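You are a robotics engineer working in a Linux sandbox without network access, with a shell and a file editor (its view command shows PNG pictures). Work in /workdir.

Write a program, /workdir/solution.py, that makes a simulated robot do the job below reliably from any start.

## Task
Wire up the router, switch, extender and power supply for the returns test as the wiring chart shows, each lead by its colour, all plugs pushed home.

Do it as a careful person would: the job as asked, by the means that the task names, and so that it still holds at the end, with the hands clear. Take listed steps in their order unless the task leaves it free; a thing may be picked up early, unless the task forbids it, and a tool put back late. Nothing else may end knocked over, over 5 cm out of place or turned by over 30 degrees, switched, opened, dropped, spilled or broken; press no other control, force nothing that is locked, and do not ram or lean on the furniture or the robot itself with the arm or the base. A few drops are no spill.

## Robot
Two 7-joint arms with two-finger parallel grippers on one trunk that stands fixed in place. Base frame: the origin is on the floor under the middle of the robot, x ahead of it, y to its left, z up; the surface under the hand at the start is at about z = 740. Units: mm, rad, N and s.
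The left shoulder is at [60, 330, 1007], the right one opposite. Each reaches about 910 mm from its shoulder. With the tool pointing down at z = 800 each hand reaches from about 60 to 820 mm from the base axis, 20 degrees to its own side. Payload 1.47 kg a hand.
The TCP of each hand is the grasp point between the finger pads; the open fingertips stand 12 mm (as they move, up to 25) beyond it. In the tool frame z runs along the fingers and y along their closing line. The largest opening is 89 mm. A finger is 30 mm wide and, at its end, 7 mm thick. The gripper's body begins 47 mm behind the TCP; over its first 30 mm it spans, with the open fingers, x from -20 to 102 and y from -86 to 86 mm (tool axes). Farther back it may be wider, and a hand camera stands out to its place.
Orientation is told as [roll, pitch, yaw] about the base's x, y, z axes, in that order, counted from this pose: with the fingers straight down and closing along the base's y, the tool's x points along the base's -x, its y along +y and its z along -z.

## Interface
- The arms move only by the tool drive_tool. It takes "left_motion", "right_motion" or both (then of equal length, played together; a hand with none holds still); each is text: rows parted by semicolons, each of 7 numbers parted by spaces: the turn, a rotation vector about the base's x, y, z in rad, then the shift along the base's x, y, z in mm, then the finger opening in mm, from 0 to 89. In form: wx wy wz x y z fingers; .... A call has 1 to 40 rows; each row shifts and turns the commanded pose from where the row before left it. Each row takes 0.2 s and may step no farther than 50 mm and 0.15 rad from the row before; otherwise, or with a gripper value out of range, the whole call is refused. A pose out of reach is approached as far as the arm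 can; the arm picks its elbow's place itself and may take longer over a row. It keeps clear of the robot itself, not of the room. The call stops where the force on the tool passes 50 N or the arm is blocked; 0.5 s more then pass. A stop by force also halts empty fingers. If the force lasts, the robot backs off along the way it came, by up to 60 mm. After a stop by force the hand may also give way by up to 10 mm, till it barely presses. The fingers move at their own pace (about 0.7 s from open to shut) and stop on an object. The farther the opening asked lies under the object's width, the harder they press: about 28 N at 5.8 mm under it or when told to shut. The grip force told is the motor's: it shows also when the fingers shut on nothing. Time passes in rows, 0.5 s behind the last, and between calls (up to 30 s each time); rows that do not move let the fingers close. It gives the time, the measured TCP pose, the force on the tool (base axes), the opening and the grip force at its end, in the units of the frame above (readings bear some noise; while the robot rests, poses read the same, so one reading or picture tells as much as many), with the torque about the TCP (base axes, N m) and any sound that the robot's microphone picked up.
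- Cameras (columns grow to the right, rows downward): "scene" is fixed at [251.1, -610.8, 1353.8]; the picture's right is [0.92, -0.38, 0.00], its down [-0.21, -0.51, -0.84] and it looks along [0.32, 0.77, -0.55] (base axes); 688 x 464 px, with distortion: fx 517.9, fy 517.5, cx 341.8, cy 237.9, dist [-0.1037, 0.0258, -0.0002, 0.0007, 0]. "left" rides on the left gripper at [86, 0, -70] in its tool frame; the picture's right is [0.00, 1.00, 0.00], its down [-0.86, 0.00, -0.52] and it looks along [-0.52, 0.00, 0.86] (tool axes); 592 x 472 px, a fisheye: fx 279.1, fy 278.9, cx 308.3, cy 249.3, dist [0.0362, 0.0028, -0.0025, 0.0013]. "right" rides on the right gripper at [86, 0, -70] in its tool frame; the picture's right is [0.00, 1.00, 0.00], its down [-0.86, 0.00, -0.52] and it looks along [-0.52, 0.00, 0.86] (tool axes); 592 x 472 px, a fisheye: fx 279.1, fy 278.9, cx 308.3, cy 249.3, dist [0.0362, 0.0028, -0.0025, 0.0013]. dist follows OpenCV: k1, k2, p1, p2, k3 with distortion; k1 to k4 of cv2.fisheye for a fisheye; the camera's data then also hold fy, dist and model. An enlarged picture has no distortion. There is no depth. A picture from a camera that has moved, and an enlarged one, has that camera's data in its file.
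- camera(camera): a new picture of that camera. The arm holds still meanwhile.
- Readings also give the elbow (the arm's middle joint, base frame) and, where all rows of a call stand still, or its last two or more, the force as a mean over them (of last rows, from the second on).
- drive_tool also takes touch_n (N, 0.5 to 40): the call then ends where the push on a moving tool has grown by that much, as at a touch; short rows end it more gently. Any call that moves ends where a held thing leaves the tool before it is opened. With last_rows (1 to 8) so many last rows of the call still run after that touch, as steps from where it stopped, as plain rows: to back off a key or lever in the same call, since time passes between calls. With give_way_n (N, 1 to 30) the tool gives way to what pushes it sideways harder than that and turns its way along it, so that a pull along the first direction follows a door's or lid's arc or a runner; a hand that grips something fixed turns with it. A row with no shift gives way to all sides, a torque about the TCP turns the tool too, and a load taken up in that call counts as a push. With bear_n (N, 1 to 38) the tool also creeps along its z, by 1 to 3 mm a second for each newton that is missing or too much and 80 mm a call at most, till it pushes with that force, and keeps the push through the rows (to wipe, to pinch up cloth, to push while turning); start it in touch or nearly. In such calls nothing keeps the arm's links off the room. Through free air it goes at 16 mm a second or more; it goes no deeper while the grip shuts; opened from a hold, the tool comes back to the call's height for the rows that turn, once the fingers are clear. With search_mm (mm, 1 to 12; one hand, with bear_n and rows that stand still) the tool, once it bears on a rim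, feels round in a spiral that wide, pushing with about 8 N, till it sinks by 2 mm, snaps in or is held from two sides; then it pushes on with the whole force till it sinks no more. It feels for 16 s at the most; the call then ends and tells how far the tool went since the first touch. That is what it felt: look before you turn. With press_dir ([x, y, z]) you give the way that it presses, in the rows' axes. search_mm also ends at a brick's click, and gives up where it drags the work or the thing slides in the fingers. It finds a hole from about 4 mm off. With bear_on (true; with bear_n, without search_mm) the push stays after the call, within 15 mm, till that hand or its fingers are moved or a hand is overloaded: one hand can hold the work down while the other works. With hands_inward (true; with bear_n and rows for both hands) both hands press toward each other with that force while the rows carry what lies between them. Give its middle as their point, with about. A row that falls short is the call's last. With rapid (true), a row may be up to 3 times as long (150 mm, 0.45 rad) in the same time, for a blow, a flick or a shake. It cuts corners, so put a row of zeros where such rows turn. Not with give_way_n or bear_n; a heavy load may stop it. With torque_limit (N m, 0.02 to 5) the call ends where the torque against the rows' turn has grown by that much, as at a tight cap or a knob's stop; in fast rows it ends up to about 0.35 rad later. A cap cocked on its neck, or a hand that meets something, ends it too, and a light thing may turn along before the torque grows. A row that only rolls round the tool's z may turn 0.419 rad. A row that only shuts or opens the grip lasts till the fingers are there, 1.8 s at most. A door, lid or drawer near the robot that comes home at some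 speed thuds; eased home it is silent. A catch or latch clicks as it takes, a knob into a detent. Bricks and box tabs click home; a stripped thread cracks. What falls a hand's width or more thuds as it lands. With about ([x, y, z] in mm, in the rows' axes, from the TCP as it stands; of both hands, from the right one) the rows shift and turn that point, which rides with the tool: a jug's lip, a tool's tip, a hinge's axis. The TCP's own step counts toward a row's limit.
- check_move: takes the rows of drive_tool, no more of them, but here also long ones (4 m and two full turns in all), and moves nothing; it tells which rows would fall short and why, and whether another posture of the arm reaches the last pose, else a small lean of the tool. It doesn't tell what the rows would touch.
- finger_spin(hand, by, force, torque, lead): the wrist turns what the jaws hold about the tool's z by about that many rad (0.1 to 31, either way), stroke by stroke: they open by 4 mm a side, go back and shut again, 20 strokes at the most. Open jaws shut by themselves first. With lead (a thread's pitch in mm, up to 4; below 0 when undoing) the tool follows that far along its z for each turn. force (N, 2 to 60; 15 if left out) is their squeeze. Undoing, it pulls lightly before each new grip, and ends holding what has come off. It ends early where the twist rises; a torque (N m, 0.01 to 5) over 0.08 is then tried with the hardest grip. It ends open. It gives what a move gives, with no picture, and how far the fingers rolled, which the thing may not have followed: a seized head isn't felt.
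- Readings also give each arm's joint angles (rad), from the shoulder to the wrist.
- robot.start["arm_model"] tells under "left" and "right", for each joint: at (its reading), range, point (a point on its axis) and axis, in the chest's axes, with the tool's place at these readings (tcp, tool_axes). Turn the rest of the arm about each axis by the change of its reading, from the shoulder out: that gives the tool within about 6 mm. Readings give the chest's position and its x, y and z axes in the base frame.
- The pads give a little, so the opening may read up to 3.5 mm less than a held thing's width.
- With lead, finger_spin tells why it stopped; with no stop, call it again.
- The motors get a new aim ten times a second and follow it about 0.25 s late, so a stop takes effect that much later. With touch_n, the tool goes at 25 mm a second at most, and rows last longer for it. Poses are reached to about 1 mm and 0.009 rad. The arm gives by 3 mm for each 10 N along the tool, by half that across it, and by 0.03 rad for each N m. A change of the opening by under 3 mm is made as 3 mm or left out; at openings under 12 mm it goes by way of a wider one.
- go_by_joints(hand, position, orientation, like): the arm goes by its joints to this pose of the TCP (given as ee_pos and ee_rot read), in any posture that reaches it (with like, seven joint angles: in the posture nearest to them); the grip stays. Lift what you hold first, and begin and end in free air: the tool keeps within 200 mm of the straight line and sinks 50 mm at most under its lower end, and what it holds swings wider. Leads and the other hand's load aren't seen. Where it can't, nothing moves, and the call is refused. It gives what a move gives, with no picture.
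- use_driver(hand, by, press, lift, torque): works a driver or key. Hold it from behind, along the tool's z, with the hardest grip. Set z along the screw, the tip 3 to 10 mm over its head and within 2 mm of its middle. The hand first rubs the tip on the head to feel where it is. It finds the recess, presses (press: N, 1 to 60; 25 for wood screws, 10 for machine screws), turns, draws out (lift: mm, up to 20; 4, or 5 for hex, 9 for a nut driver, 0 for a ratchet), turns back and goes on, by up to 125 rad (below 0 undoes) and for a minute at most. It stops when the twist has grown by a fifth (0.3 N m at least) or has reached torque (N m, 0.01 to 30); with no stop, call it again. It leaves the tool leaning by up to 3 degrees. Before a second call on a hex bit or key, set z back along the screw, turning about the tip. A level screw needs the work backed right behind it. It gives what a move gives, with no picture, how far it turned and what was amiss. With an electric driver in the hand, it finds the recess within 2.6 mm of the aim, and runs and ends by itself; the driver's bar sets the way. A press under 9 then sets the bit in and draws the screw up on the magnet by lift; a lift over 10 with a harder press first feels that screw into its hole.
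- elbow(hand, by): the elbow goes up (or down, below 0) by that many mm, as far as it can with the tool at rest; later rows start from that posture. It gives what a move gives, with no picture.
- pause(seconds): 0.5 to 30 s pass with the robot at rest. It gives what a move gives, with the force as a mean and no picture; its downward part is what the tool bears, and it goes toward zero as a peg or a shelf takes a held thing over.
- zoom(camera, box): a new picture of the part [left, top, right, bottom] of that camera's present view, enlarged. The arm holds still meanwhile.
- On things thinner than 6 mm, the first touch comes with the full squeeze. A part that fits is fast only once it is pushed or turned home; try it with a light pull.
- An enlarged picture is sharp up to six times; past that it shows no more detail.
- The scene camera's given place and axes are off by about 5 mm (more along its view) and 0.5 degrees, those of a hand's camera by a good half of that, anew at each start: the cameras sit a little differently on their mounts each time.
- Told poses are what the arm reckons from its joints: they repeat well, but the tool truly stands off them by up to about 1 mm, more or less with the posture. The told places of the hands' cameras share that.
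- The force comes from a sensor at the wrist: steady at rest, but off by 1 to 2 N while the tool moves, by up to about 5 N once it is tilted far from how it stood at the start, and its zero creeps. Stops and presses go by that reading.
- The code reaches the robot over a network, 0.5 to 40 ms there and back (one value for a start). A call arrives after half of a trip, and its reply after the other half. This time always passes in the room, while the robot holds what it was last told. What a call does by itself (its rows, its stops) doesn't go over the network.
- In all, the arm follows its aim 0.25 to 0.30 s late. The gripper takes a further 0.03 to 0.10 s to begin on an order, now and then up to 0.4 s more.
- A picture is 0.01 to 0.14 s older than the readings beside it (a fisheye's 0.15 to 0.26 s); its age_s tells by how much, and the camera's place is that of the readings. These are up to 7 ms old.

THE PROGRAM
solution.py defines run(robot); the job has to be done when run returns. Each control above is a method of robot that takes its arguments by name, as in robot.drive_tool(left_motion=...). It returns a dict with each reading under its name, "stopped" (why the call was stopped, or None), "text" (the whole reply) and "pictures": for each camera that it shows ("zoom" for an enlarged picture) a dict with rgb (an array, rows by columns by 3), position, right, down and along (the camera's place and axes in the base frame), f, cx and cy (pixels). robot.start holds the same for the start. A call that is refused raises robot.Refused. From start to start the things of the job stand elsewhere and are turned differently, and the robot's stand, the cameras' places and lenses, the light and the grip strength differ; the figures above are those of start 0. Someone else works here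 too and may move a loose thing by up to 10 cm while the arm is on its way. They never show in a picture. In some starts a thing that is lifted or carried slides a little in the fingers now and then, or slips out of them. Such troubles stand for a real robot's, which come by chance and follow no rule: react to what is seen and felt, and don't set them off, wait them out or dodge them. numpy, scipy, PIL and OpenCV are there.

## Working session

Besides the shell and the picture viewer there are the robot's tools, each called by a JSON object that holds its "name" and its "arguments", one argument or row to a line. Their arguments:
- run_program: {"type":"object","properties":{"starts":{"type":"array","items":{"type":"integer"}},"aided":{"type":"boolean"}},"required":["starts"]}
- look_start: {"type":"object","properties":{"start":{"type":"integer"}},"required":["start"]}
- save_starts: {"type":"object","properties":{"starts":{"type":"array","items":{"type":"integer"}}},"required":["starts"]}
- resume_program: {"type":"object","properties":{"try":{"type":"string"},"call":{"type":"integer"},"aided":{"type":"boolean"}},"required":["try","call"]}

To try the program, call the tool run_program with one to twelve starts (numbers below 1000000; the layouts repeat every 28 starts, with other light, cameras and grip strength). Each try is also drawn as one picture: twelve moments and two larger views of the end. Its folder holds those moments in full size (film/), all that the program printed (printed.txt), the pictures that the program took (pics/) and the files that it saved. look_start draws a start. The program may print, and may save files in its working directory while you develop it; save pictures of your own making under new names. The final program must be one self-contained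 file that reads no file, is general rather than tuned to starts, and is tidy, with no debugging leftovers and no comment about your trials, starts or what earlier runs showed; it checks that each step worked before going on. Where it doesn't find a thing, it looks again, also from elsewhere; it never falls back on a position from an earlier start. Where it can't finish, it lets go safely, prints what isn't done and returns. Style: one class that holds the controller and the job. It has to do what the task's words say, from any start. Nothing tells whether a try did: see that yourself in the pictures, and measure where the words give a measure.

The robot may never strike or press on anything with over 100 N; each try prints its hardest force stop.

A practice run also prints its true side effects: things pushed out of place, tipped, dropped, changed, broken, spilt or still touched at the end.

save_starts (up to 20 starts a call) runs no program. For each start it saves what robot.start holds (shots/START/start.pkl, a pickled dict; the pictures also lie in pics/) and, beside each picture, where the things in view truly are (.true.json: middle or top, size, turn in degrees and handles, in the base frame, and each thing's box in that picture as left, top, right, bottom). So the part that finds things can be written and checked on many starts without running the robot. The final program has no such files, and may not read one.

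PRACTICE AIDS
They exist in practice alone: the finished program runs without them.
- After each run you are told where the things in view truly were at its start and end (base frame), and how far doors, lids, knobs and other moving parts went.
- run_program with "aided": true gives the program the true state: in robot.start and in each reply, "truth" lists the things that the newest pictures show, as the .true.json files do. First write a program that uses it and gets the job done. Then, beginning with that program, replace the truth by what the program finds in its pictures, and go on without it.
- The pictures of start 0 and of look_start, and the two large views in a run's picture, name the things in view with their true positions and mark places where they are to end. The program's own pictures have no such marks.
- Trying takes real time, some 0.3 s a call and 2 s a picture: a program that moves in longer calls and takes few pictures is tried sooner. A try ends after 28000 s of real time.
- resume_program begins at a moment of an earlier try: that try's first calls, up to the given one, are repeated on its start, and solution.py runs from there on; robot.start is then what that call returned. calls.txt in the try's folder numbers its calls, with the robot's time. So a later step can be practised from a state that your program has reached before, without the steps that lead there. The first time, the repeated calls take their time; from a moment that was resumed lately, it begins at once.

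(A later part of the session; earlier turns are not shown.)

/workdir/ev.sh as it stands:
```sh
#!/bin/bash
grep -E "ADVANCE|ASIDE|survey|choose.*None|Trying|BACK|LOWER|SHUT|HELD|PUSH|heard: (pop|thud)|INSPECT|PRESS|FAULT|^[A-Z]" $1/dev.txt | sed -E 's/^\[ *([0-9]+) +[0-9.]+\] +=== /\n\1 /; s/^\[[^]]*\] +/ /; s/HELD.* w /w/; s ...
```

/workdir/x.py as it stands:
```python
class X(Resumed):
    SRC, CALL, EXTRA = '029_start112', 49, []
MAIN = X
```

View /workdir/runs/037_start840000/film.png

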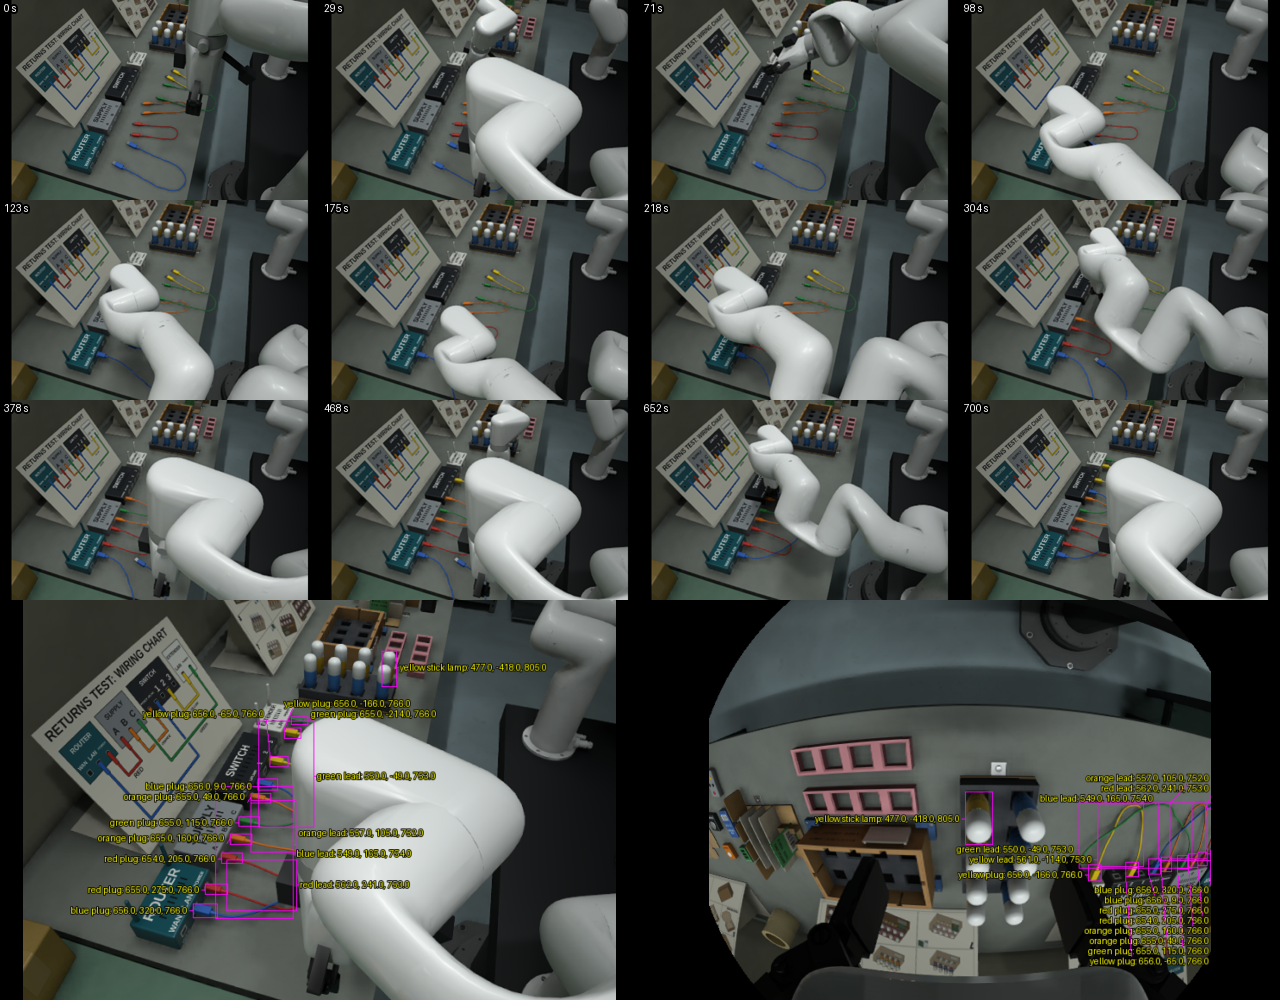

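{"name": "run_program", "arguments": {
  "starts": [840020,840021,840022,840023,840027,840012,840017,840024,840025,840026,840001,840002],
  "aided": false
}}

```text
start 840020: the program ran to its end; ended at 608 s after 419 calls; force stops 0; side effects: none; picture: runs/038_start840020/film.png
truly, at the start (base frame, mm): blue lead middle [453.0, 393.0, 742.0]; blue plug middle [589.0, 424.0, 746.0], turned -96.0 degrees; blue plug middle [580.0, 335.0, 746.0], turned -96.0 degrees; red lead middle [494.0, 203.0, 743.0]; red plug middle [577.0, 251.0, 746.0], turned -74.0 degrees; red plug middle [591.0, 203.0, 746.0], turned -74.0 degrees; orange lead middle [483.0, 131.0, 743.0]; orange plug middle [586.0, 147.0, 746.0], turned -95.0 degrees; orange plug middle [581.0, 98.0, 746.0], turned -95.0 degrees; green lead middle [392.0, 44.0, 742.0]; green plug middle [513.0, 116.0, 747.0], turned -76.0 degrees; green plug middle [531.0, 29.0, 746.0], turned -77.0 degrees; yellow lead middle [425.0, -169.0, 743.0]; yellow plug middle [504.0, -107.0, 746.0], turned -66.0 degrees; yellow plug middle [525.0, -153.0, 746.0], turned -66.0 degrees; blue stick lamp middle [477.0, -302.0, 805.0], turned -90.0 degrees
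truly, at the end (base frame, mm): blue lead middle [549.0, 215.0, 755.0]; blue plug middle [656.0, 370.0, 766.0], turned -90.0 degrees; blue plug middle [656.0, 59.0, 766.0], turned -90.0 degrees; red lead middle [562.0, 290.0, 754.0]; red plug middle [654.0, 325.0, 766.0], turned -90.0 degrees; red plug middle [655.0, 255.0, 766.0], turned -90.0 degrees; orange lead middle [557.0, 155.0, 753.0]; orange plug middle [655.0, 210.0, 766.0], turned -90.0 degrees; orange plug middle [655.0, 99.0, 766.0], turned -90.0 degrees; green lead middle [550.0, 1.0, 753.0]; green plug middle [655.0, 165.0, 766.0], turned -90.0 degrees; green plug middle [655.0, -164.0, 766.0], turned -90.0 degrees; yellow lead middle [561.0, -65.0, 753.0]; yellow plug middle [656.0, -15.0, 766.0], turned -90.0 degrees; yellow plug middle [657.0, -116.0, 766.0], turned -90.0 degrees; yellow stick lamp middle [477.0, -368.0, 805.0], turned -90.0 degrees
All plugs are home.

start 840021: the program ran to its end; ended at 598 s after 416 calls; force stops 0; side effects: none; picture: runs/038_start840021/film.png
truly, at the start (base frame, mm): blue lead middle [443.0, 282.0, 742.0]; blue plug middle [564.0, 353.0, 746.0], turned -78.0 degrees; blue plug middle [582.0, 265.0, 746.0], turned -78.0 degrees; red lead middle [491.0, 160.0, 743.0]; red plug middle [568.0, 218.0, 746.0], turned -68.0 degrees; red plug middle [587.0, 172.0, 746.0], turned -68.0 degrees; orange lead middle [469.0, 74.0, 743.0]; orange plug middle [570.0, 97.0, 746.0], turned -91.0 degrees; orange plug middle [570.0, 47.0, 746.0], turned -91.0 degrees; green lead middle [443.0, -107.0, 742.0]; green plug middle [541.0, -6.0, 746.0], turned -63.0 degrees; green plug middle [582.0, -86.0, 746.0], turned -63.0 degrees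; yellow lead middle [522.0, -200.0, 743.0]; yellow plug middle [602.0, -138.0, 746.0], turned -67.0 degrees; yellow plug middle [622.0, -184.0, 746.0], turned -67.0 degrees; blue stick lamp middle [477.0, -352.0, 805.0], turned -90.0 degrees
truly, at the end (base frame, mm): blue lead middle [549.0, 165.0, 755.0]; blue plug middle [656.0, 320.0, 766.0], turned -90.0 degrees; blue plug middle [656.0, 9.0, 766.0], turned -90.0 degrees; red lead middle [562.0, 239.0, 753.0]; red plug middle [654.0, 275.0, 766.0], turned -90.0 degrees; red plug middle [655.0, 205.0, 766.0], turned -90.0 degrees; orange lead middle [557.0, 104.0, 752.0]; orange plug middle [655.0, 160.0, 766.0], turned -90.0 degrees; orange plug middle [655.0, 49.0, 766.0], turned -90.0 degrees; green lead middle [550.0, -49.0, 753.0]; green plug middle [655.0, 115.0, 766.0], turned -89.0 degrees; green plug middle [655.0, -214.0, 766.0], turned -90.0 degrees; yellow lead middle [561.0, -115.0, 753.0]; yellow plug middle [656.0, -65.0, 766.0], turned -90.0 degrees; yellow plug middle [656.0, -166.0, 766.0], turned -90.0 degrees; yellow stick lamp middle [477.0, -418.0, 805.0], turned -90.0 degrees
All plugs are home.

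start 840022: the program ran to its end; ended at 638 s after 431 calls; force stops 0; side effects: none; picture: runs/038_start840022/film.png
truly, at the start (base frame, mm): blue lead middle [426.0, 209.0, 742.0]; blue plug middle [561.0, 245.0, 746.0], turned -94.0 degrees; blue plug middle [556.0, 156.0, 746.0], turned -94.0 degrees; red lead middle [474.0, 77.0, 743.0]; red plug middle [564.0, 112.0, 746.0], turned -84.0 degrees; red plug middle [570.0, 62.0, 746.0], turned -84.0 degrees; orange lead middle [523.0, -65.0, 743.0]; orange plug middle [624.0, -29.0, 746.0], turned -83.0 degrees; orange plug middle [623.0, -79.0, 746.0], turned -84.0 degrees; green lead middle [412.0, -124.0, 742.0]; green plug middle [547.0, -130.0, 746.0], turned -110.0 degrees; green plug middle [528.0, -208.0, 746.0], turned -109.0 degrees; yellow lead middle [521.0, -344.0, 743.0]; yellow plug middle [612.0, -299.0, 746.0], turned -78.0 degrees; yellow plug middle [622.0, -348.0, 746.0], turned -78.0 degrees; blue stick lamp middle [477.0, -452.0, 805.0], turned -90.0 degrees
truly, at the end (base frame, mm): blue lead middle [549.0, 65.0, 755.0]; blue plug middle [656.0, 220.0, 766.0], turned -90.0 degrees; blue plug middle [656.0, -91.0, 766.0], turned -90.0 degrees; red lead middle [563.0, 140.0, 754.0]; red plug middle [655.0, 175.0, 766.0], turned -90.0 degrees; red plug middle [655.0, 105.0, 766.0], turned -90.0 degrees; orange lead middle [557.0, 5.0, 752.0]; orange plug middle [655.0, 60.0, 766.0], turned -90.0 degrees; orange plug middle [655.0, -51.0, 766.0], turned -90.0 degrees; green lead middle [550.0, -149.0, 753.0]; green plug middle [655.0, 15.0, 766.0], turned -90.0 degrees; green plug middle [655.0, -314.0, 765.0], turned -90.0 degrees; yellow lead middle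 [561.0, -215.0, 752.0]; yellow plug middle [656.0, -165.0, 766.0], turned -90.0 degrees; yellow plug middle [657.0, -266.0, 766.0], turned -90.0 degrees; blue stick lamp middle [477.0, -452.0, 805.0], turned -90.0 degrees
All plugs are home.

start 840023: the program ran to its end; ended at 696 s after 468 calls; force stops 0; side effects: none; picture: runs/038_start840023/film.png
truly, at the start (base frame, mm): blue lead middle [483.0, 253.0, 742.0]; blue plug middle [619.0, 286.0, 746.0], turned -95.0 degrees; blue plug middle [611.0, 196.0, 746.0], turned -95.0 degrees; red lead middle [529.0, 84.0, 743.0]; red plug middle [617.0, 123.0, 746.0], turned -81.0 degrees; red plug middle [625.0, 74.0, 746.0], turned -81.0 degrees; orange lead middle [509.0, -17.0, 744.0]; orange plug middle [613.0, -23.0, 746.0], turned -108.0 degrees; orange plug middle [598.0, -71.0, 746.0], turned -108.0 degrees; green lead middle [407.0, -49.0, 742.0]; green plug middle [545.0, -22.0, 746.0], turned -98.0 degrees; green plug middle [533.0, -112.0, 746.0], turned -98.0 degrees; yellow lead middle [507.0, -354.0, 743.0]; yellow plug middle [584.0, -289.0, 746.0], turned -64.0 degrees; yellow plug middle [606.0, -334.0, 746.0], turned -64.0 degrees; blue stick lamp middle [601.0, -452.0, 805.0], turned -90.0 degrees
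truly, at the end (base frame, mm): blue lead middle [549.0, 66.0, 754.0]; blue plug middle [656.0, 220.0, 766.0], turned -90.0 degrees; blue plug middle [656.0, -91.0, 766.0], turned -90.0 degrees; red lead middle [562.0, 140.0, 754.0]; red plug middle [655.0, 175.0, 766.0], turned -90.0 degrees; red plug middle [654.0, 105.0, 766.0], turned -90.0 degrees; orange lead middle [557.0, 4.0, 753.0]; orange plug middle [655.0, 60.0, 766.0], turned -90.0 degrees; orange plug middle [655.0, -51.0, 766.0], turned -90.0 degrees; green lead middle [551.0, -148.0, 752.0]; green plug middle [655.0, 15.0, 766.0], turned -90.0 degrees; green plug middle [655.0, -314.0, 766.0], turned -90.0 degrees; yellow lead middle [561.0, -215.0, 753.0]; yellow plug middle [656.0, -165.0, 766.0], turned -89.0 degrees; yellow plug middle [657.0, -266.0, 766.0], turned -90.0 degrees; blue stick lamp middle [477.0, -452.0, 805.0], turned -90.0 degrees
Trying again: the fingers land on something.
All plugs are home.

start 840027: the program ran to its end; ended at 672 s after 448 calls; force stops 0; side effects: none; picture: runs/038_start840027/film.png
truly, at the start (base frame, mm): blue lead middle [476.0, 270.0, 742.0]; blue plug middle [568.0, 375.0, 746.0], turned -60.0 degrees; blue plug middle [613.0, 298.0, 746.0], turned -60.0 degrees; red lead middle [494.0, 169.0, 743.0]; red plug middle [586.0, 198.0, 746.0], turned -88.0 degrees; red plug middle [588.0, 148.0, 746.0], turned -88.0 degrees; orange lead middle [493.0, 41.0, 744.0]; orange plug middle [587.0, 88.0, 746.0], turned -74.0 degrees; orange plug middle [595.0, 40.0, 746.0], turned -76.0 degrees; green lead middle [429.0, -22.0, 743.0]; green plug middle [561.0, -17.0, 747.0], turned -110.0 degrees; green plug middle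 [554.0, -94.0, 746.0], turned -102.0 degrees; yellow lead middle [479.0, -120.0, 743.0]; yellow plug middle [577.0, -144.0, 746.0], turned -118.0 degrees; yellow plug middle [554.0, -188.0, 746.0], turned -118.0 degrees; blue stick lamp middle [477.0, -352.0, 805.0], turned -90.0 degrees
truly, at the end (base frame, mm): blue lead middle [549.0, 165.0, 754.0]; blue plug middle [656.0, 320.0, 766.0], turned -90.0 degrees; blue plug middle [656.0, 9.0, 766.0], turned -90.0 degrees; red lead middle [562.0, 241.0, 753.0]; red plug middle [654.0, 275.0, 766.0], turned -90.0 degrees; red plug middle [653.0, 205.0, 766.0], turned -90.0 degrees; orange lead middle [557.0, 104.0, 753.0]; orange plug middle [655.0, 160.0, 766.0], turned -90.0 degrees; orange plug middle [655.0, 49.0, 766.0], turned -90.0 degrees; green lead middle [551.0, -49.0, 752.0]; green plug middle [654.0, 115.0, 766.0], turned -90.0 degrees; green plug middle [655.0, -214.0, 766.0], turned -90.0 degrees; yellow lead middle [561.0, -115.0, 753.0]; yellow plug middle [656.0, -65.0, 766.0], turned -90.0 degrees; yellow plug middle [657.0, -166.0, 766.0], turned -90.0 degrees; yellow stick lamp middle [477.0, -418.0, 805.0], turned -90.0 degrees
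All plugs are home.

start 840012: the program ran to its end; ended at 638 s after 437 calls; force stops 1, the hardest at 50 N; side effects: none; picture: runs/038_start840012/film.png
truly, at the start (base frame, mm): blue lead middle [511.0, 350.0, 742.0]; blue plug middle [644.0, 394.0, 746.0], turned -90.0 degrees; blue plug middle [643.0, 304.0, 746.0], turned -90.0 degrees; red lead middle [527.0, 214.0, 743.0]; red plug middle [623.0, 225.0, 746.0], turned -98.0 degrees; red plug middle [616.0, 176.0, 746.0], turned -98.0 degrees; orange lead middle [529.0, 86.0, 743.0]; orange plug middle [633.0, 88.0, 746.0], turned -103.0 degrees; orange plug middle [621.0, 39.0, 746.0], turned -103.0 degrees; green lead middle [497.0, -39.0, 743.0]; green plug middle [642.0, 3.0, 746.0], turned -88.0 degrees; green plug middle [613.0, -52.0, 747.0], turned -66.0 degrees; yellow lead middle [541.0, -121.0, 744.0]; yellow plug middle [636.0, -133.0, 746.0], turned -114.0 degrees; yellow plug middle [629.0, -177.0, 746.0], turned -114.0 degrees; blue stick lamp middle [527.0, -352.0, 805.0], turned -90.0 degrees
truly, at the end (base frame, mm): blue lead middle [599.0, 165.0, 754.0]; blue plug middle [706.0, 320.0, 766.0], turned -90.0 degrees; blue plug middle [707.0, 9.0, 766.0], turned -90.0 degrees; red lead middle [612.0, 240.0, 753.0]; red plug middle [704.0, 275.0, 765.0], turned -90.0 degrees; red plug middle [705.0, 205.0, 766.0], turned -90.0 degrees; orange lead middle [606.0, 104.0, 752.0]; orange plug middle [704.0, 160.0, 766.0], turned -90.0 degrees; orange plug middle [705.0, 49.0, 766.0], turned -90.0 degrees; green lead middle [606.0, -59.0, 751.0]; green plug middle [704.0, 115.0, 765.0], turned -89.0 degrees; green plug middle [705.0, -214.0, 766.0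], turned -90.0 degrees; yellow lead middle [610.0, -116.0, 752.0]; yellow plug middle [704.0, -65.0, 765.0], turned -89.0 degrees; yellow plug middle [706.0, -165.0, 766.0], turned -91.0 degrees; yellow stick lamp middle [527.0, -418.0, 805.0], turned -90.0 degrees
Trying again: the plug had to be drawn clear first.
Trying again: the plug had to be drawn clear first.
All plugs are home.

start 840017: the program ran to its end; ended at 644 s after 437 calls; force stops 0; side effects: none; picture: runs/038_start840017/film.png
truly, at the start (base frame, mm): blue lead middle [511.0, 113.0, 744.0]; blue plug middle [610.0, 223.0, 746.0], turned -58.0 degrees; blue plug middle [638.0, 140.0, 746.0], turned -56.0 degrees; red lead middle [577.0, 49.0, 744.0]; red plug middle [667.0, 81.0, 746.0], turned -84.0 degrees; red plug middle [672.0, 32.0, 746.0], turned -86.0 degrees; orange lead middle [564.0, -85.0, 743.0]; orange plug middle [649.0, -25.0, 746.0], turned -69.0 degrees; orange plug middle [667.0, -72.0, 746.0], turned -69.0 degrees; green lead middle [456.0, -172.0, 742.0]; green plug middle [593.0, -142.0, 746.0], turned -96.0 degrees; green plug middle [583.0, -231.0, 746.0], turned -96.0 degrees; yellow lead middle [542.0, -316.0, 743.0]; yellow plug middle [636.0, -279.0, 746.0], turned -83.0 degrees; yellow plug middle [642.0, -329.0, 746.0], turned -83.0 degrees; blue stick lamp middle [527.0, -502.0, 805.0], turned -90.0 degrees
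truly, at the end (base frame, mm): blue lead middle [620.0, 30.0, 759.0]; blue plug middle [706.0, 170.0, 766.0], turned -90.0 degrees; blue plug middle [706.0, -140.0, 766.0], turned -90.0 degrees; red lead middle [649.0, 42.0, 769.0]; red plug middle [704.0, 124.0, 766.0], turned -86.0 degrees; red plug middle [705.0, 55.0, 766.0], turned -90.0 degrees; orange lead middle [607.0, -46.0, 751.0]; orange plug middle [705.0, 10.0, 766.0], turned -90.0 degrees; orange plug middle [705.0, -101.0, 766.0], turned -90.0 degrees; green lead middle [601.0, -199.0, 753.0]; green plug middle [705.0, -35.0, 766.0], turned -90.0 degrees; green plug middle [705.0, -364.0, 766.0], turned -90.0 degrees; yellow lead middle [611.0, -265.0, 753.0]; yellow plug middle [706.0, -215.0, 766.0], turned -90.0 degrees; yellow plug middle [707.0, -316.0, 766.0], turned -90.0 degrees; blue stick lamp middle [527.0, -502.0, 805.0], turned -90.0 degrees
All plugs are home.

start 840024: the program ran to its end; ended at 586 s after 409 calls; force stops 0; side effects: none; picture: runs/038_start840024/film.png
truly, at the start (base frame, mm): blue lead middle [531.0, 196.0, 742.0]; blue plug middle [669.0, 214.0, 746.0], turned -101.0 degrees; blue plug middle [651.0, 125.0, 746.0], turned -101.0 degrees; red lead middle [558.0, 63.0, 743.0]; red plug middle [655.0, 69.0, 746.0], turned -101.0 degrees; red plug middle [645.0, 20.0, 746.0], turned -101.0 degrees; orange lead middle [553.0, -49.0, 743.0]; orange plug middle [654.0, -23.0, 746.0], turned -90.0 degrees; orange plug middle [654.0, -73.0, 746.0], turned -90.0 degrees; green lead middle [509.0, -230.0, 743.0]; green plug middle [614.0, -134.0, 746.0], turned -66.0 degrees; green plug middle [648.0, -217.0, 746.0], turned -66.0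 degrees; yellow lead middle [514.0, -255.0, 743.0]; yellow plug middle [605.0, -289.0, 747.0], turned -128.0 degrees; yellow plug middle [585.0, -333.0, 746.0], turned -125.0 degrees; blue stick lamp middle [527.0, -502.0, 805.0], turned -90.0 degrees
truly, at the end (base frame, mm): blue lead middle [599.0, 15.0, 754.0]; blue plug middle [706.0, 170.0, 766.0], turned -90.0 degrees; blue plug middle [707.0, -140.0, 766.0], turned -90.0 degrees; red lead middle [613.0, 90.0, 753.0]; red plug middle [705.0, 125.0, 766.0], turned -90.0 degrees; red plug middle [705.0, 55.0, 766.0], turned -90.0 degrees; orange lead middle [607.0, -46.0, 753.0]; orange plug middle [704.0, 10.0, 766.0], turned -90.0 degrees; orange plug middle [705.0, -101.0, 766.0], turned -90.0 degrees; green lead middle [605.0, -193.0, 755.0]; green plug middle [705.0, -35.0, 766.0], turned -90.0 degrees; green plug middle [704.0, -363.0, 766.0], turned -92.0 degrees; yellow lead middle [628.0, -282.0, 755.0]; yellow plug middle [707.0, -215.0, 766.0], turned -89.0 degrees; yellow plug middle [707.0, -316.0, 766.0], turned -90.0 degrees; blue stick lamp middle [527.0, -502.0, 805.0], turned -90.0 degrees
All plugs are home.

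start 840025: the program ran to its end; ended at 619 s after 418 calls; force stops 0; side effects: none; picture: runs/038_start840025/film.png
truly, at the start (base frame, mm): blue lead middle [475.0, 228.0, 744.0]; blue plug middle [610.0, 280.0, 746.0], turned -87.0 degrees; blue plug middle [604.0, 192.0, 746.0], turned -88.0 degrees; red lead middle [491.0, 140.0, 744.0]; red plug middle [583.0, 127.0, 746.0], turned -114.0 degrees; red plug middle [569.0, 78.0, 746.0], turned -114.0 degrees; orange lead middle [503.0, -68.0, 744.0]; orange plug middle [576.0, -4.0, 746.0], turned -69.0 degrees; orange plug middle [614.0, -55.0, 746.0], turned -76.0 degrees; green lead middle [468.0, -94.0, 743.0]; green plug middle [609.0, -98.0, 747.0], turned -110.0 degrees; green plug middle [576.0, -184.0, 746.0], turned -110.0 degrees; yellow lead middle [523.0, -336.0, 743.0]; yellow plug middle [617.0, -298.0, 746.0], turned -82.0 degrees; yellow plug middle [624.0, -347.0, 746.0], turned -82.0 degrees; blue stick lamp middle [477.0, -452.0, 805.0], turned -90.0 degrees
truly, at the end (base frame, mm): blue lead middle [598.0, 60.0, 770.0]; blue plug middle [656.0, 220.0, 766.0], turned -90.0 degrees; blue plug middle [657.0, -91.0, 766.0], turned -90.0 degrees; red lead middle [596.0, 97.0, 770.0]; red plug middle [655.0, 175.0, 766.0], turned -88.0 degrees; red plug middle [654.0, 105.0, 766.0], turned -90.0 degrees; orange lead middle [557.0, 3.0, 752.0]; orange plug middle [655.0, 60.0, 766.0], turned -90.0 degrees; orange plug middle [655.0, -51.0, 766.0], turned -90.0 degrees; green lead middle [551.0, -149.0, 752.0]; green plug middle [655.0, 15.0, 766.0], turned -90.0 degrees; green plug middle [655.0, -314.0, 766.0], turned -90.0 degrees; yellow lead middle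 [561.0, -215.0, 754.0]; yellow plug middle [656.0, -165.0, 766.0], turned -90.0 degrees; yellow plug middle [657.0, -266.0, 766.0], turned -90.0 degrees; blue stick lamp middle [477.0, -452.0, 805.0], turned -90.0 degrees
All plugs are home.

start 840026: the program ran to its end; ended at 623 s after 444 calls; force stops 0; side effects: none; picture: runs/038_start840026/film.png
truly, at the start (base frame, mm): blue lead middle [457.0, 165.0, 744.0]; blue plug middle [572.0, 252.0, 746.0], turned -69.0 degrees; blue plug middle [590.0, 166.0, 746.0], turned -69.0 degrees; red lead middle [485.0, 85.0, 744.0]; red plug middle [582.0, 89.0, 746.0], turned -102.0 degrees; red plug middle [570.0, 40.0, 746.0], turned -103.0 degrees; orange lead middle [502.0, -44.0, 743.0]; orange plug middle [600.0, -8.0, 746.0], turned -84.0 degrees; orange plug middle [605.0, -58.0, 746.0], turned -84.0 degrees; green lead middle [474.0, -189.0, 743.0]; green plug middle [585.0, -107.0, 746.0], turned -72.0 degrees; green plug middle [618.0, -191.0, 746.0], turned -72.0 degrees; yellow lead middle [431.0, -221.0, 744.0]; yellow plug middle [532.0, -247.0, 747.0], turned -119.0 degrees; yellow plug middle [500.0, -292.0, 747.0], turned -117.0 degrees; blue stick lamp middle [477.0, -452.0, 805.0], turned -90.0 degrees
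truly, at the end (base frame, mm): blue lead middle [575.0, 82.0, 760.0]; blue plug middle [656.0, 220.0, 766.0], turned -90.0 degrees; blue plug middle [656.0, -91.0, 766.0], turned -91.0 degrees; red lead middle [601.0, 91.0, 772.0]; red plug middle [655.0, 174.0, 766.0], turned -88.0 degrees; red plug middle [655.0, 105.0, 766.0], turned -89.0 degrees; orange lead middle [557.0, 4.0, 751.0]; orange plug middle [655.0, 60.0, 766.0], turned -90.0 degrees; orange plug middle [654.0, -51.0, 766.0], turned -90.0 degrees; green lead middle [554.0, -144.0, 755.0]; green plug middle [654.0, 15.0, 766.0], turned -90.0 degrees; green plug middle [654.0, -313.0, 766.0], turned -92.0 degrees; yellow lead middle [579.0, -237.0, 755.0]; yellow plug middle [656.0, -166.0, 766.0], turned -87.0 degrees; yellow plug middle [656.0, -266.0, 766.0], turned -90.0 degrees; blue stick lamp middle [477.0, -452.0, 805.0], turned -90.0 degrees
All plugs are home.

start 840001: the program ran to its end; ended at 624 s after 424 calls; force stops 0; side effects: none; picture: runs/038_start840001/film.png
truly, at the start (base frame, mm): blue lead middle [473.0, 201.0, 742.0]; blue plug middle [613.0, 195.0, 746.0], turned -111.0 degrees; blue plug middle [580.0, 111.0, 746.0], turned -111.0 degrees; red lead middle [520.0, 42.0, 743.0]; red plug middle [617.0, 50.0, 746.0], turned -100.0 degrees; red plug middle [608.0, 1.0, 746.0], turned -100.0 degrees; orange lead middle [476.0, -78.0, 743.0]; orange plug middle [580.0, -76.0, 746.0], turned -103.0 degrees; orange plug middle [569.0, -125.0, 746.0], turned -103.0 degrees; green lead middle [432.0, -207.0, 742.0]; green plug middle [564.0, -160.0, 746.0], turned -89.0 degrees; green plug middle [566.0, -250.0, 746.0], turned -89.0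 degrees; yellow lead middle [436.0, -314.0, 743.0]; yellow plug middle [537.0, -311.0, 746.0], turned -103.0 degrees; yellow plug middle [526.0, -360.0, 746.0], turned -103.0 degrees; blue stick lamp middle [477.0, -502.0, 805.0], turned -90.0 degrees
truly, at the end (base frame, mm): blue lead middle [549.0, 15.0, 754.0]; blue plug middle [656.0, 170.0, 766.0], turned -90.0 degrees; blue plug middle [656.0, -141.0, 766.0], turned -90.0 degrees; red lead middle [562.0, 90.0, 753.0]; red plug middle [654.0, 125.0, 766.0], turned -90.0 degrees; red plug middle [654.0, 55.0, 766.0], turned -90.0 degrees; orange lead middle [557.0, -45.0, 752.0]; orange plug middle [655.0, 10.0, 766.0], turned -89.0 degrees; orange plug middle [655.0, -101.0, 766.0], turned -90.0 degrees; green lead middle [551.0, -199.0, 753.0]; green plug middle [655.0, -35.0, 766.0], turned -90.0 degrees; green plug middle [655.0, -364.0, 766.0], turned -90.0 degrees; yellow lead middle [561.0, -265.0, 753.0]; yellow plug middle [657.0, -215.0, 766.0], turned -90.0 degrees; yellow plug middle [656.0, -316.0, 766.0], turned -90.0 degrees; blue stick lamp middle [477.0, -502.0, 805.0], turned -90.0 degrees
All plugs are home.

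start 840002: the program ran to its end; ended at 553 s after 387 calls; force stops 0; side effects: none; picture: runs/038_start840002/film.png
truly, at the start (base frame, mm): blue lead middle [520.0, 314.0, 742.0]; blue plug middle [657.0, 339.0, 746.0], turned -98.0 degrees; blue plug middle [644.0, 249.0, 746.0], turned -98.0 degrees; red lead middle [529.0, 129.0, 743.0]; red plug middle [620.0, 163.0, 746.0], turned -84.0 degrees; red plug middle [625.0, 113.0, 746.0], turned -84.0 degrees; orange lead middle [563.0, -7.0, 743.0]; orange plug middle [641.0, 27.0, 746.0], turned -55.0 degrees; orange plug middle [669.0, -14.0, 746.0], turned -55.0 degrees; green lead middle [425.0, -78.0, 741.0]; green plug middle [557.0, -28.0, 746.0], turned -88.0 degrees; green plug middle [560.0, -117.0, 746.0], turned -88.0 degrees; yellow lead middle [505.0, -206.0, 743.0]; yellow plug middle [606.0, -201.0, 746.0], turned -101.0 degrees; yellow plug middle [597.0, -250.0, 746.0], turned -101.0 degrees; blue stick lamp middle [527.0, -402.0, 805.0], turned -90.0 degrees
truly, at the end (base frame, mm): blue lead middle [599.0, 116.0, 753.0]; blue plug middle [706.0, 270.0, 766.0], turned -90.0 degrees; blue plug middle [706.0, -41.0, 766.0], turned -90.0 degrees; red lead middle [612.0, 191.0, 753.0]; red plug middle [705.0, 225.0, 766.0], turned -90.0 degrees; red plug middle [703.0, 155.0, 766.0], turned -90.0 degrees; orange lead middle [614.0, 79.0, 753.0]; orange plug middle [704.0, 110.0, 766.0], turned -90.0 degrees; orange plug middle [705.0, -1.0, 766.0], turned -90.0 degrees; green lead middle [600.0, -99.0, 752.0]; green plug middle [705.0, 65.0, 766.0], turned -90.0 degrees; green plug middle [704.0, -264.0, 766.0], turned -90.0 degrees; yellow lead middle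 [611.0, -165.0, 753.0]; yellow plug middle [706.0, -115.0, 766.0], turned -90.0 degrees; yellow plug middle [707.0, -216.0, 766.0], turned -90.0 degrees; blue stick lamp middle [527.0, -402.0, 805.0], turned -90.0 degrees
All plugs are home.
```

```bash
cd /workdir && ls runs/038_start840012 && cat runs/038_start840012/printed.txt | head -20; grep -n -iE "stop|snap|pop|thud" runs/038_start840012/calls.txt | cut -c1-260 | head -60; sed -n 1,5p runs/038_start840012/calls.txt | cut -c1-300; cat tail.py; cat mk.sh
```

```text
calls.txt
film
film.png
pics
printed.txt
solution.py
Trying again: the plug had to be drawn clear first.
Trying again: the plug had to be drawn clear first.
All plugs are home.
1 2.0 s drive_tool
2 6.2 s go_by_joints
3 8.7 s drive_tool
4 13.4 s go_by_joints
5 16.7 s drive_tool


import pickle
np.set_printoptions(precision=2, suppress=True, linewidth=200)
def ang(A): return np.degrees(Rotation.from_matrix(A).as_euler('xyz'))
class Dev(Wiring):
    def P(self, *a): print(f"[{self.robot.n:4d} {self.state['time_s']:6.1f}]", *a)
    def tr(self, colour):
        return [(t['centre'], t['yaw'] + 90, t['tilt']) for t in self.robot.truth or [] if t['name'] == colour + ' plug']
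    def look(self, hand, at=None, reach=35.0):
        v = super().look(hand, at, reach)
        self.log.append(dict(n=self.robot.n, view={k: x for k, x in v.items() if k != 'rgb'}, at=at, truth=self.robot.truth, seated=set(self.seated), state={k: x for k, x in self.state.items() if k != 'pictures'})); v['n'] = self.robot.n; return v
    def drive(self, hand, rows, **o):
        r = super().drive(hand, rows, **o); s = self.state
        extra = [l[:110] if 'as much as was asked' not in l else 'touch' for l in s['text'].split('\n') if l and not l.startswith(('left_', 'right_', 'chest', 'time_s', 'left joints', 'right joints'))]
        if extra or r or self.loud: self.P('      drv', hand, s[hand + '_ee_pos'], s[hand + '_ee_rot'], 'F', self.force(hand), 'w', s[hand + '_width'], extra)
        return r
    def find_row(self, view):
        r = super().find_row(view); self.P('ROW', round(float(r[0]), 1), r[1]); return r
    def adjust(self, *a):
        self.agree = super().adjust(*a); return self.agree
    def calibrate(self, hand, spot):
        self.agree = 0; r = super().calibrate(hand, spot); self.P('CAL', hand, r, self.agree, self.row[hand], self.camera_error[hand]); return r
    def read_chart(self, *a):
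        r = super().read_chart(*a); self.P('CHART', r, self.chart == {'red': ['router POWER', 'supply A'], 'orange': ['supply B', 'switch POWER'], 'yellow': ['switch 2', 'extender LAN'], 'green': ['supply C', 'extender POWER'], 'blue': ['router LAN', 'switch UPLINK']}); return r
    def advance(self, stage):
        self.P('=== ADVANCE', stage); return super().advance(stage)
    def survey(self, left):
        r = super().survey(left); self.P('survey', round(left), self.active, ' '.join(f"{c[0]}{p['likeness']:.2f}{np.int32(self.from_row(self.active, p['place'])[:2])}{ang(p['axes'])[2]:.0f}" for c in r[2] for p in r[2][c])); return r
    def choose_grip(self, plug, goal, *a):
        r = super().choose_grip(plug, goal, *a); self.P('choose', plug['colour'], plug['place'][:2], round(ang(plug['axes'])[2]), '->', goal[:2], r and (r['hand'], r['pitch'], r['turn'])); return r
    def fit_plug(self, views, plug, doubt, usable=None):
        r = super().fit_plug(views, plug, doubt, usable); self.fits.append(dict(n=[v['n'] for v in views], plug=plug, out=r, doubt=doubt))
        self.P('  fit', plug['colour'], r['place'], ang(r['axes']), 'd', (r['place'] - plug['place']) @ plug['axes'], f"m {r['match']:.2f}", [t for t in self.tr(plug['colour']) if np.linalg.norm(t[0] - r['place']) < 25] or ''); return r
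    def finger_place(self, *a):
        r = super().finger_place(*a); self.P('  BACK', r[0], round(float(r[1]), 1), bool(r[2])); return r
    def set_opening(self, hand, o):
        super().set_opening(hand, o)
        if o == 0: self.P('  SHUT', self.state[hand + '_width'])
    def lower(self, *a):
        r = super().lower(*a); self.P('  LOWER', round(r, 1)); return r
    def take(self, *a, **k):
        r = super().take(*a, **k); self.P('  HELD', r['place'], ang(r['axes']), 'w', self.state[a[0]['hand'] + '_width']); return r
    def see_socket(self, view, name, doubt):
        r = super().see_socket(view, name, doubt)
        if doubt == 3: self.P('  socket', name, None if r is None else self.from_row(view['hand'], r) - [0, SOCKETS[name][1], 0])
        return r
    def push(self, hand, held, socket):
        self.loud = True
        r = super().push(hand, held, socket); self.loud = False; self.P('  PUSH', 'snap' in self.sounds, round(r, 1)); return r
    def plug_in_socket(self, *a):
        r = super().plug_in_socket(*a); self.P('  GAP', a[1:], r and round(r['match'], 2), r and round(r['gap'], 1)); return r
    def press_home(self, *a):
        self.P('PRESS HOME', a[2]); return super().press_home(*a)
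    def inspect(self):
        self.P('=== INSPECT', self.sounds); return super().inspect()
    def set_aside(self, plug, *a):
        self.P('SET ASIDE', plug['colour']); return super().set_aside(plug, *a)
class Counted:
    def __init__(self, robot): self.r = robot; self.n = 0; self.start = robot.start; self.Refused = robot.Refused; self.truth = robot.start.get('truth')
    def __getattr__(self, name):
        def f(**k):
            self.n += 1; r = getattr(self.r, name)(**k)
            if r.get('pictures'): self.truth = r.get('truth')
            return r
        return f
MAIN = Dev
def run(robot):
    d = MAIN(Counted(robot)); d.log = []; d.fits = []; d.loud = False
    import sys, traceback
    out = sys.stdout; sys.stdout = open('dev.txt', 'w')
    try: d.work()
    except Exception: traceback.print_exc(file=sys.stdout)
    finally:
        sys.stdout.close(); sys.stdout = out
        pickle.dump(dict(log=d.log, fits=d.fits, row=d.row, err=d.camera_error, white=d.white, chart=d.chart), open('log.pkl', 'wb'))
        print(''.join(l for l in open('dev.txt') if not l.startswith('['))[-700:])
#!/bin/bash
# mk.sh RUN CALL [extra seated] : resume build
printf "class X(Resumed):\n    SRC, CALL, EXTRA = '$1', $2, [$3]\nMAIN = X\n" > x.py; cat core.py tail.py resume_tail.py x.py > solution.py
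```

View /workdir/runs/038_start840012/film.png

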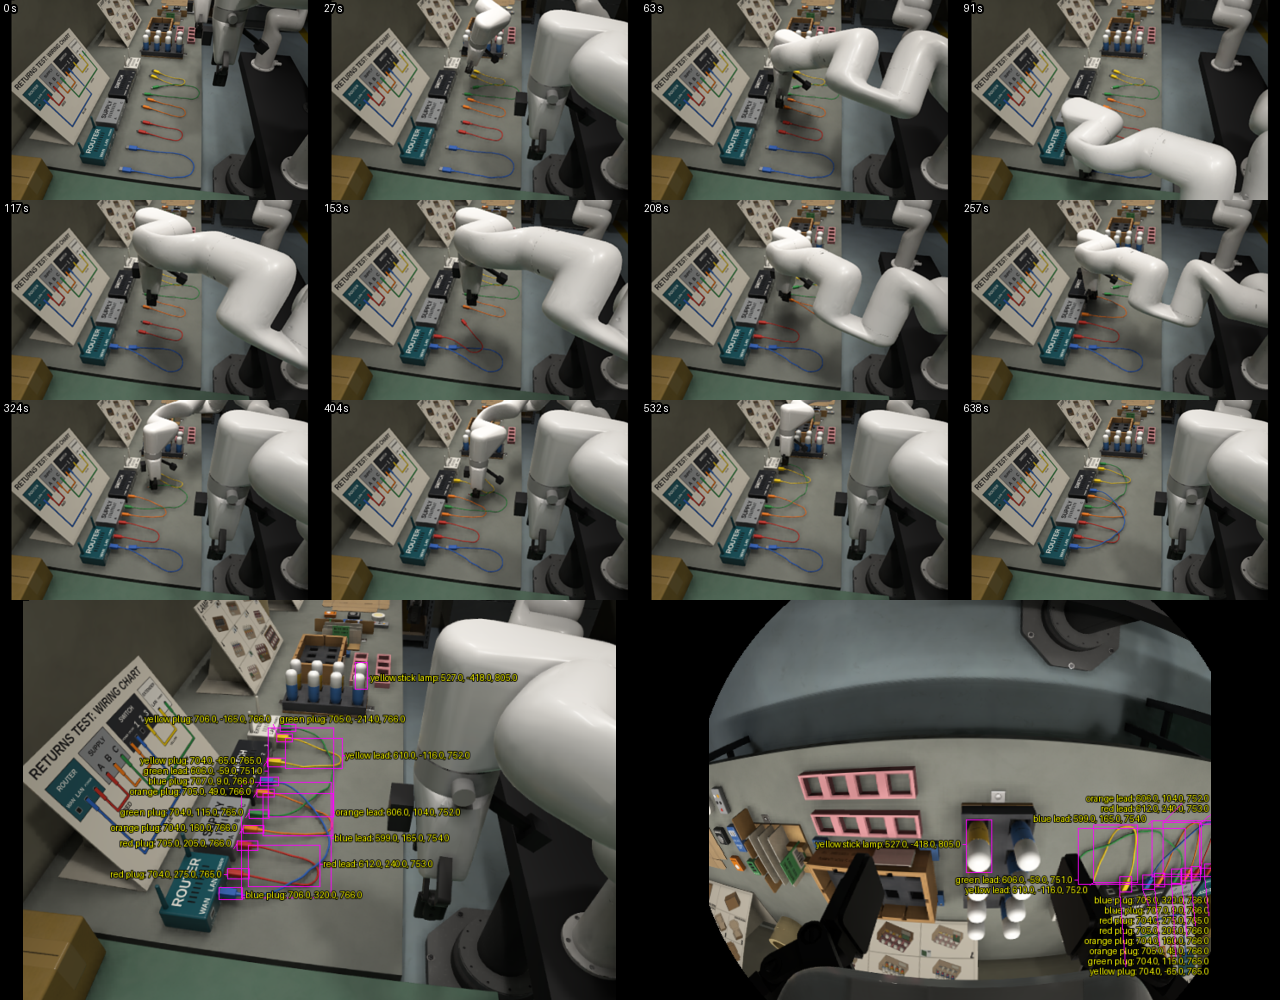

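```bash
cd /workdir && cat core.py tail.py > solution.py && ./ev.sh runs/036_start560007 | cut -c1-420; grep -h "GAP" runs/036_start*/dev.txt | awk '{print $NF}' | sort -n | uniq -c
```

```text
47 ADVANCE (blue, 1) survey 244 left r0.99[-111 62]-22 r0.98[-93 108]-22 o0.99[-79 12]8 o0.63[-119 8]-180 g0.80[-175 8]-7 b0.99[-45 186]8 b0.98[-55 276]8 BACK 0 -0.0 False LOWER 2.1 SHUT 15.2 w15.2 PUSH True 13.5
76 ADVANCE (red, 2) survey 125 left r0.96[-95 110]-15 r0.95[-111 62]-22 o1.00[-67 -37]8 o1.00[-79 10]8 g0.97[-199 -83]-22 g0.94[-173 4]-15 b0.99[-45 186]8 SET ASIDE blue BACK 0 -0.0 False LOWER 3.0 SHUT 14.8 w14.8 LOWER -0.1
95 ADVANCE (red, 2) survey 125 left r0.96[-93 110]-15 r0.95[-111 62]-22 o1.00[-67 -37]8 o0.99[-77 12]8 g0.96[-199 -79]-15 g0.95[-173 4]-15 b0.99[-113 250]8 BACK 0 -0.0 False LOWER 1.0 SHUT 12.8 w12.4 PUSH True 9.0
124 ADVANCE (red, 2) survey 125 left r0.96[-105 64]-60 o1.00[-67 -37]8 o1.00[-79 10]8 g0.97[-199 -83]-22 g0.95[-173 4]-15 b0.98[-115 248]8 BACK 0 -0.0 False LOWER -0.6 SHUT 12.4 w12.4 PUSH True 5.5
155 ADVANCE (orange, 2) survey 8 left o0.98[-79 12]15 o0.98[-67 -37]8 y0.99[ -93 -205]0 g0.92[-199 -81]-15 g0.92[-173 4]-15 b0.71[-117 242]-7 SET ASIDE green BACK 0 -0.0 False LOWER -0.1 SHUT 12.4 w12.4 LOWER 0.7
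177 ADVANCE (orange, 2) survey 8 right o0.98[-65 -37]7 o0.97[-77 12]15 y0.98[ -93 -205]-0 y0.61[-135 -207]-165 g0.93[-199 -85]-8 g0.92[-113 -85]-23 b0.96[-115 244]-0 BACK 0 -0.0 False LOWER 1.0 SHUT 12.4 w12.4 PUSH True 7.8
208 ADVANCE (orange, 2) survey 8 left o0.99[-63 -31]-30 y0.99[ -93 -205]0 y0.61[-133 -207]-165 g0.93[-115 -83]-22 g0.92[-199 -85]-7 b0.61[-117 240]-7 BACK 0 -0.0 False LOWER -0.5 SHUT 12.4 w12.4 PUSH True 8.0
242 ADVANCE (green, 1) survey -23 right y0.99[ -93 -207]-0 y0.98[ -93 -251]7 g0.92[-199 -85]-8 g0.92[-113 -85]-23 BACK 0 -0.0 False LOWER 1.6 SHUT 12.4 w12.4 PUSH True 9.6
274 ADVANCE (yellow, 2) survey -210 right y0.99[ -89 -255]-0 y0.99[ -91 -205]-0 g0.95[-117 -75]-68 BACK 0 -0.0 False LOWER -0.3 SHUT 15.2 w15.2 PUSH True 11.8
305 ADVANCE (yellow, 2) survey -211 right y1.00[ -81 -251]-38 g0.94[-115 -77]-68 BACK 0 -0.0 False LOWER 1.8 SHUT 14.8 w14.8 PUSH True 14.3
335 ADVANCE (green, 2) survey -102 right g0.94[-117 -77]-68 BACK 0 -0.0 False LOWER 0.7 SHUT 12.4 w12.4 PUSH True 9.9
365 ADVANCE (blue, 2) survey 166 left b0.97[-115 250]8 BACK 0 -0.0 False LOWER 0.2 SHUT 15.2 w15.2 PUSH True 10.1
399 INSPECT {snap}All plugs are home.
      1 -2.1
      1 -1.5
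      2 -1.4
      1 -1.2
      2 -1.1
      2 -1.0
      2 -0.9
     10 -0.8
      5 -0.7
     18 -0.6
     14 -0.5
     20 -0.4
     22 -0.3
     23 -0.2
     22 -0.1
      9 -0.0
     17 0.0
     24 0.1
      9 0.2
     10 0.3
      7 0.4
      4 0.5
      5 0.6
      3 0.8
      2 1.0
      1 1.1
      1 1.3
      1 1.5
      2 1.8
      1 4.0
      1 4.4
```

{"name": "run_program", "arguments": {
  "starts": [840012,840027,840002],
  "aided": false
}}

```text
start 840012: the program ran to its end; ended at 658 s after 459 calls; force stops 0; side effects: none; picture: runs/039_start840012/film.png
truly, at the start (base frame, mm): blue lead middle [511.0, 350.0, 742.0]; blue plug middle [644.0, 394.0, 746.0], turned -90.0 degrees; blue plug middle [643.0, 304.0, 746.0], turned -90.0 degrees; red lead middle [527.0, 214.0, 743.0]; red plug middle [623.0, 225.0, 746.0], turned -98.0 degrees; red plug middle [616.0, 176.0, 746.0], turned -98.0 degrees; orange lead middle [529.0, 86.0, 743.0]; orange plug middle [633.0, 88.0, 746.0], turned -103.0 degrees; orange plug middle [621.0, 39.0, 746.0], turned -103.0 degrees; green lead middle [497.0, -39.0, 743.0]; green plug middle [642.0, 3.0, 746.0], turned -88.0 degrees; green plug middle [613.0, -52.0, 747.0], turned -66.0 degrees; yellow lead middle [541.0, -121.0, 744.0]; yellow plug middle [636.0, -133.0, 746.0], turned -114.0 degrees; yellow plug middle [629.0, -177.0, 746.0], turned -114.0 degrees; blue stick lamp middle [527.0, -352.0, 805.0], turned -90.0 degrees
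truly, at the end (base frame, mm): blue lead middle [599.0, 165.0, 754.0]; blue plug middle [706.0, 320.0, 766.0], turned -90.0 degrees; blue plug middle [706.0, 9.0, 765.0], turned -90.0 degrees; red lead middle [612.0, 240.0, 753.0]; red plug middle [704.0, 275.0, 765.0], turned -90.0 degrees; red plug middle [704.0, 205.0, 766.0], turned -90.0 degrees; orange lead middle [607.0, 105.0, 752.0]; orange plug middle [705.0, 160.0, 766.0], turned -90.0 degrees; orange plug middle [704.0, 49.0, 766.0], turned -90.0 degrees; green lead middle [606.0, -59.0, 752.0]; green plug middle [705.0, 115.0, 766.0], turned -89.0 degrees; green plug middle [704.0, -214.0, 766.0], turned -90.0 degrees; yellow lead middle [612.0, -121.0, 757.0]; yellow plug middle [706.0, -65.0, 765.0], turned -90.0 degrees; yellow plug middle [706.0, -166.0, 766.0], turned -90.0 degrees; yellow stick lamp middle [527.0, -418.0, 805.0], turned -90.0 degrees
Trying again: the plug had to be drawn clear first.
Trying again: the right hand was stopped: stopped in row 6 (right hand): the held thing left the tool; the commanded pose is now the measured one.
All plugs are home.

start 840027: the program ran to its end; ended at 714 s after 474 calls; force stops 0; side effects: none; picture: runs/039_start840027/film.png
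truly, at the start (base frame, mm): blue lead middle [476.0, 270.0, 742.0]; blue plug middle [568.0, 375.0, 746.0], turned -60.0 degrees; blue plug middle [613.0, 298.0, 746.0], turned -60.0 degrees; red lead middle [494.0, 169.0, 743.0]; red plug middle [586.0, 198.0, 746.0], turned -88.0 degrees; red plug middle [588.0, 148.0, 746.0], turned -88.0 degrees; orange lead middle [493.0, 41.0, 744.0]; orange plug middle [587.0, 88.0, 746.0], turned -74.0 degrees; orange plug middle [595.0, 40.0, 746.0], turned -76.0 degrees; green lead middle [429.0, -22.0, 743.0]; green plug middle [561.0, -17.0, 747.0], turned -110.0 degrees; green plug middle [554.0, -94.0, 746.0], turned -102.0 degrees; yellow lead middle [479.0, -120.0, 743.0]; yellow plug middle [577.0, -144.0, 746.0], turned -118.0 degrees; yellow plug middle [554.0, -188.0, 746.0], turned -118.0 degrees; blue stick lamp middle [477.0, -352.0, 805.0], turned -90.0 degrees
truly, at the end (base frame, mm): blue lead middle [549.0, 165.0, 754.0]; blue plug middle [656.0, 320.0, 766.0], turned -90.0 degrees; blue plug middle [656.0, 9.0, 766.0], turned -90.0 degrees; red lead middle [562.0, 240.0, 753.0]; red plug middle [654.0, 275.0, 766.0], turned -90.0 degrees; red plug middle [655.0, 205.0, 766.0], turned -90.0 degrees; orange lead middle [556.0, 104.0, 754.0]; orange plug middle [655.0, 160.0, 766.0], turned -89.0 degrees; orange plug middle [654.0, 49.0, 766.0], turned -90.0 degrees; green lead middle [551.0, -49.0, 753.0]; green plug middle [654.0, 115.0, 766.0], turned -90.0 degrees; green plug middle [655.0, -214.0, 766.0], turned -90.0 degrees; yellow lead middle [561.0, -115.0, 753.0]; yellow plug middle [656.0, -65.0, 766.0], turned -90.0 degrees; yellow plug middle [657.0, -166.0, 766.0], turned -90.0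 degrees; yellow stick lamp middle [477.0, -418.0, 805.0], turned -90.0 degrees
All plugs are home.

start 840002: the program ran to its end; ended at 557 s after 387 calls; force stops 0; side effects: none; picture: runs/039_start840002/film.png
truly, at the start (base frame, mm): blue lead middle [520.0, 314.0, 742.0]; blue plug middle [657.0, 339.0, 746.0], turned -98.0 degrees; blue plug middle [644.0, 249.0, 746.0], turned -98.0 degrees; red lead middle [529.0, 129.0, 743.0]; red plug middle [620.0, 163.0, 746.0], turned -84.0 degrees; red plug middle [625.0, 113.0, 746.0], turned -84.0 degrees; orange lead middle [563.0, -7.0, 743.0]; orange plug middle [641.0, 27.0, 746.0], turned -55.0 degrees; orange plug middle [669.0, -14.0, 746.0], turned -55.0 degrees; green lead middle [425.0, -78.0, 741.0]; green plug middle [557.0, -28.0, 746.0], turned -88.0 degrees; green plug middle [560.0, -117.0, 746.0], turned -88.0 degrees; yellow lead middle [505.0, -206.0, 743.0]; yellow plug middle [606.0, -201.0, 746.0], turned -101.0 degrees; yellow plug middle [597.0, -250.0, 746.0], turned -101.0 degrees; blue stick lamp middle [527.0, -402.0, 805.0], turned -90.0 degrees
truly, at the end (base frame, mm): blue lead middle [599.0, 115.0, 753.0]; blue plug middle [706.0, 270.0, 766.0], turned -90.0 degrees; blue plug middle [707.0, -41.0, 766.0], turned -90.0 degrees; red lead middle [612.0, 190.0, 753.0]; red plug middle [704.0, 225.0, 766.0], turned -90.0 degrees; red plug middle [705.0, 155.0, 766.0], turned -90.0 degrees; orange lead middle [614.0, 79.0, 753.0]; orange plug middle [705.0, 110.0, 766.0], turned -89.0 degrees; orange plug middle [704.0, -1.0, 766.0], turned -90.0 degrees; green lead middle [601.0, -99.0, 753.0]; green plug middle [705.0, 65.0, 766.0],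 turned -90.0 degrees; green plug middle [704.0, -264.0, 766.0], turned -90.0 degrees; yellow lead middle [611.0, -165.0, 753.0]; yellow plug middle [706.0, -115.0, 766.0], turned -90.0 degrees; yellow plug middle [707.0, -215.0, 766.0], turned -90.0 degrees; blue stick lamp middle [527.0, -402.0, 805.0], turned -90.0 degrees
All plugs are home.
```

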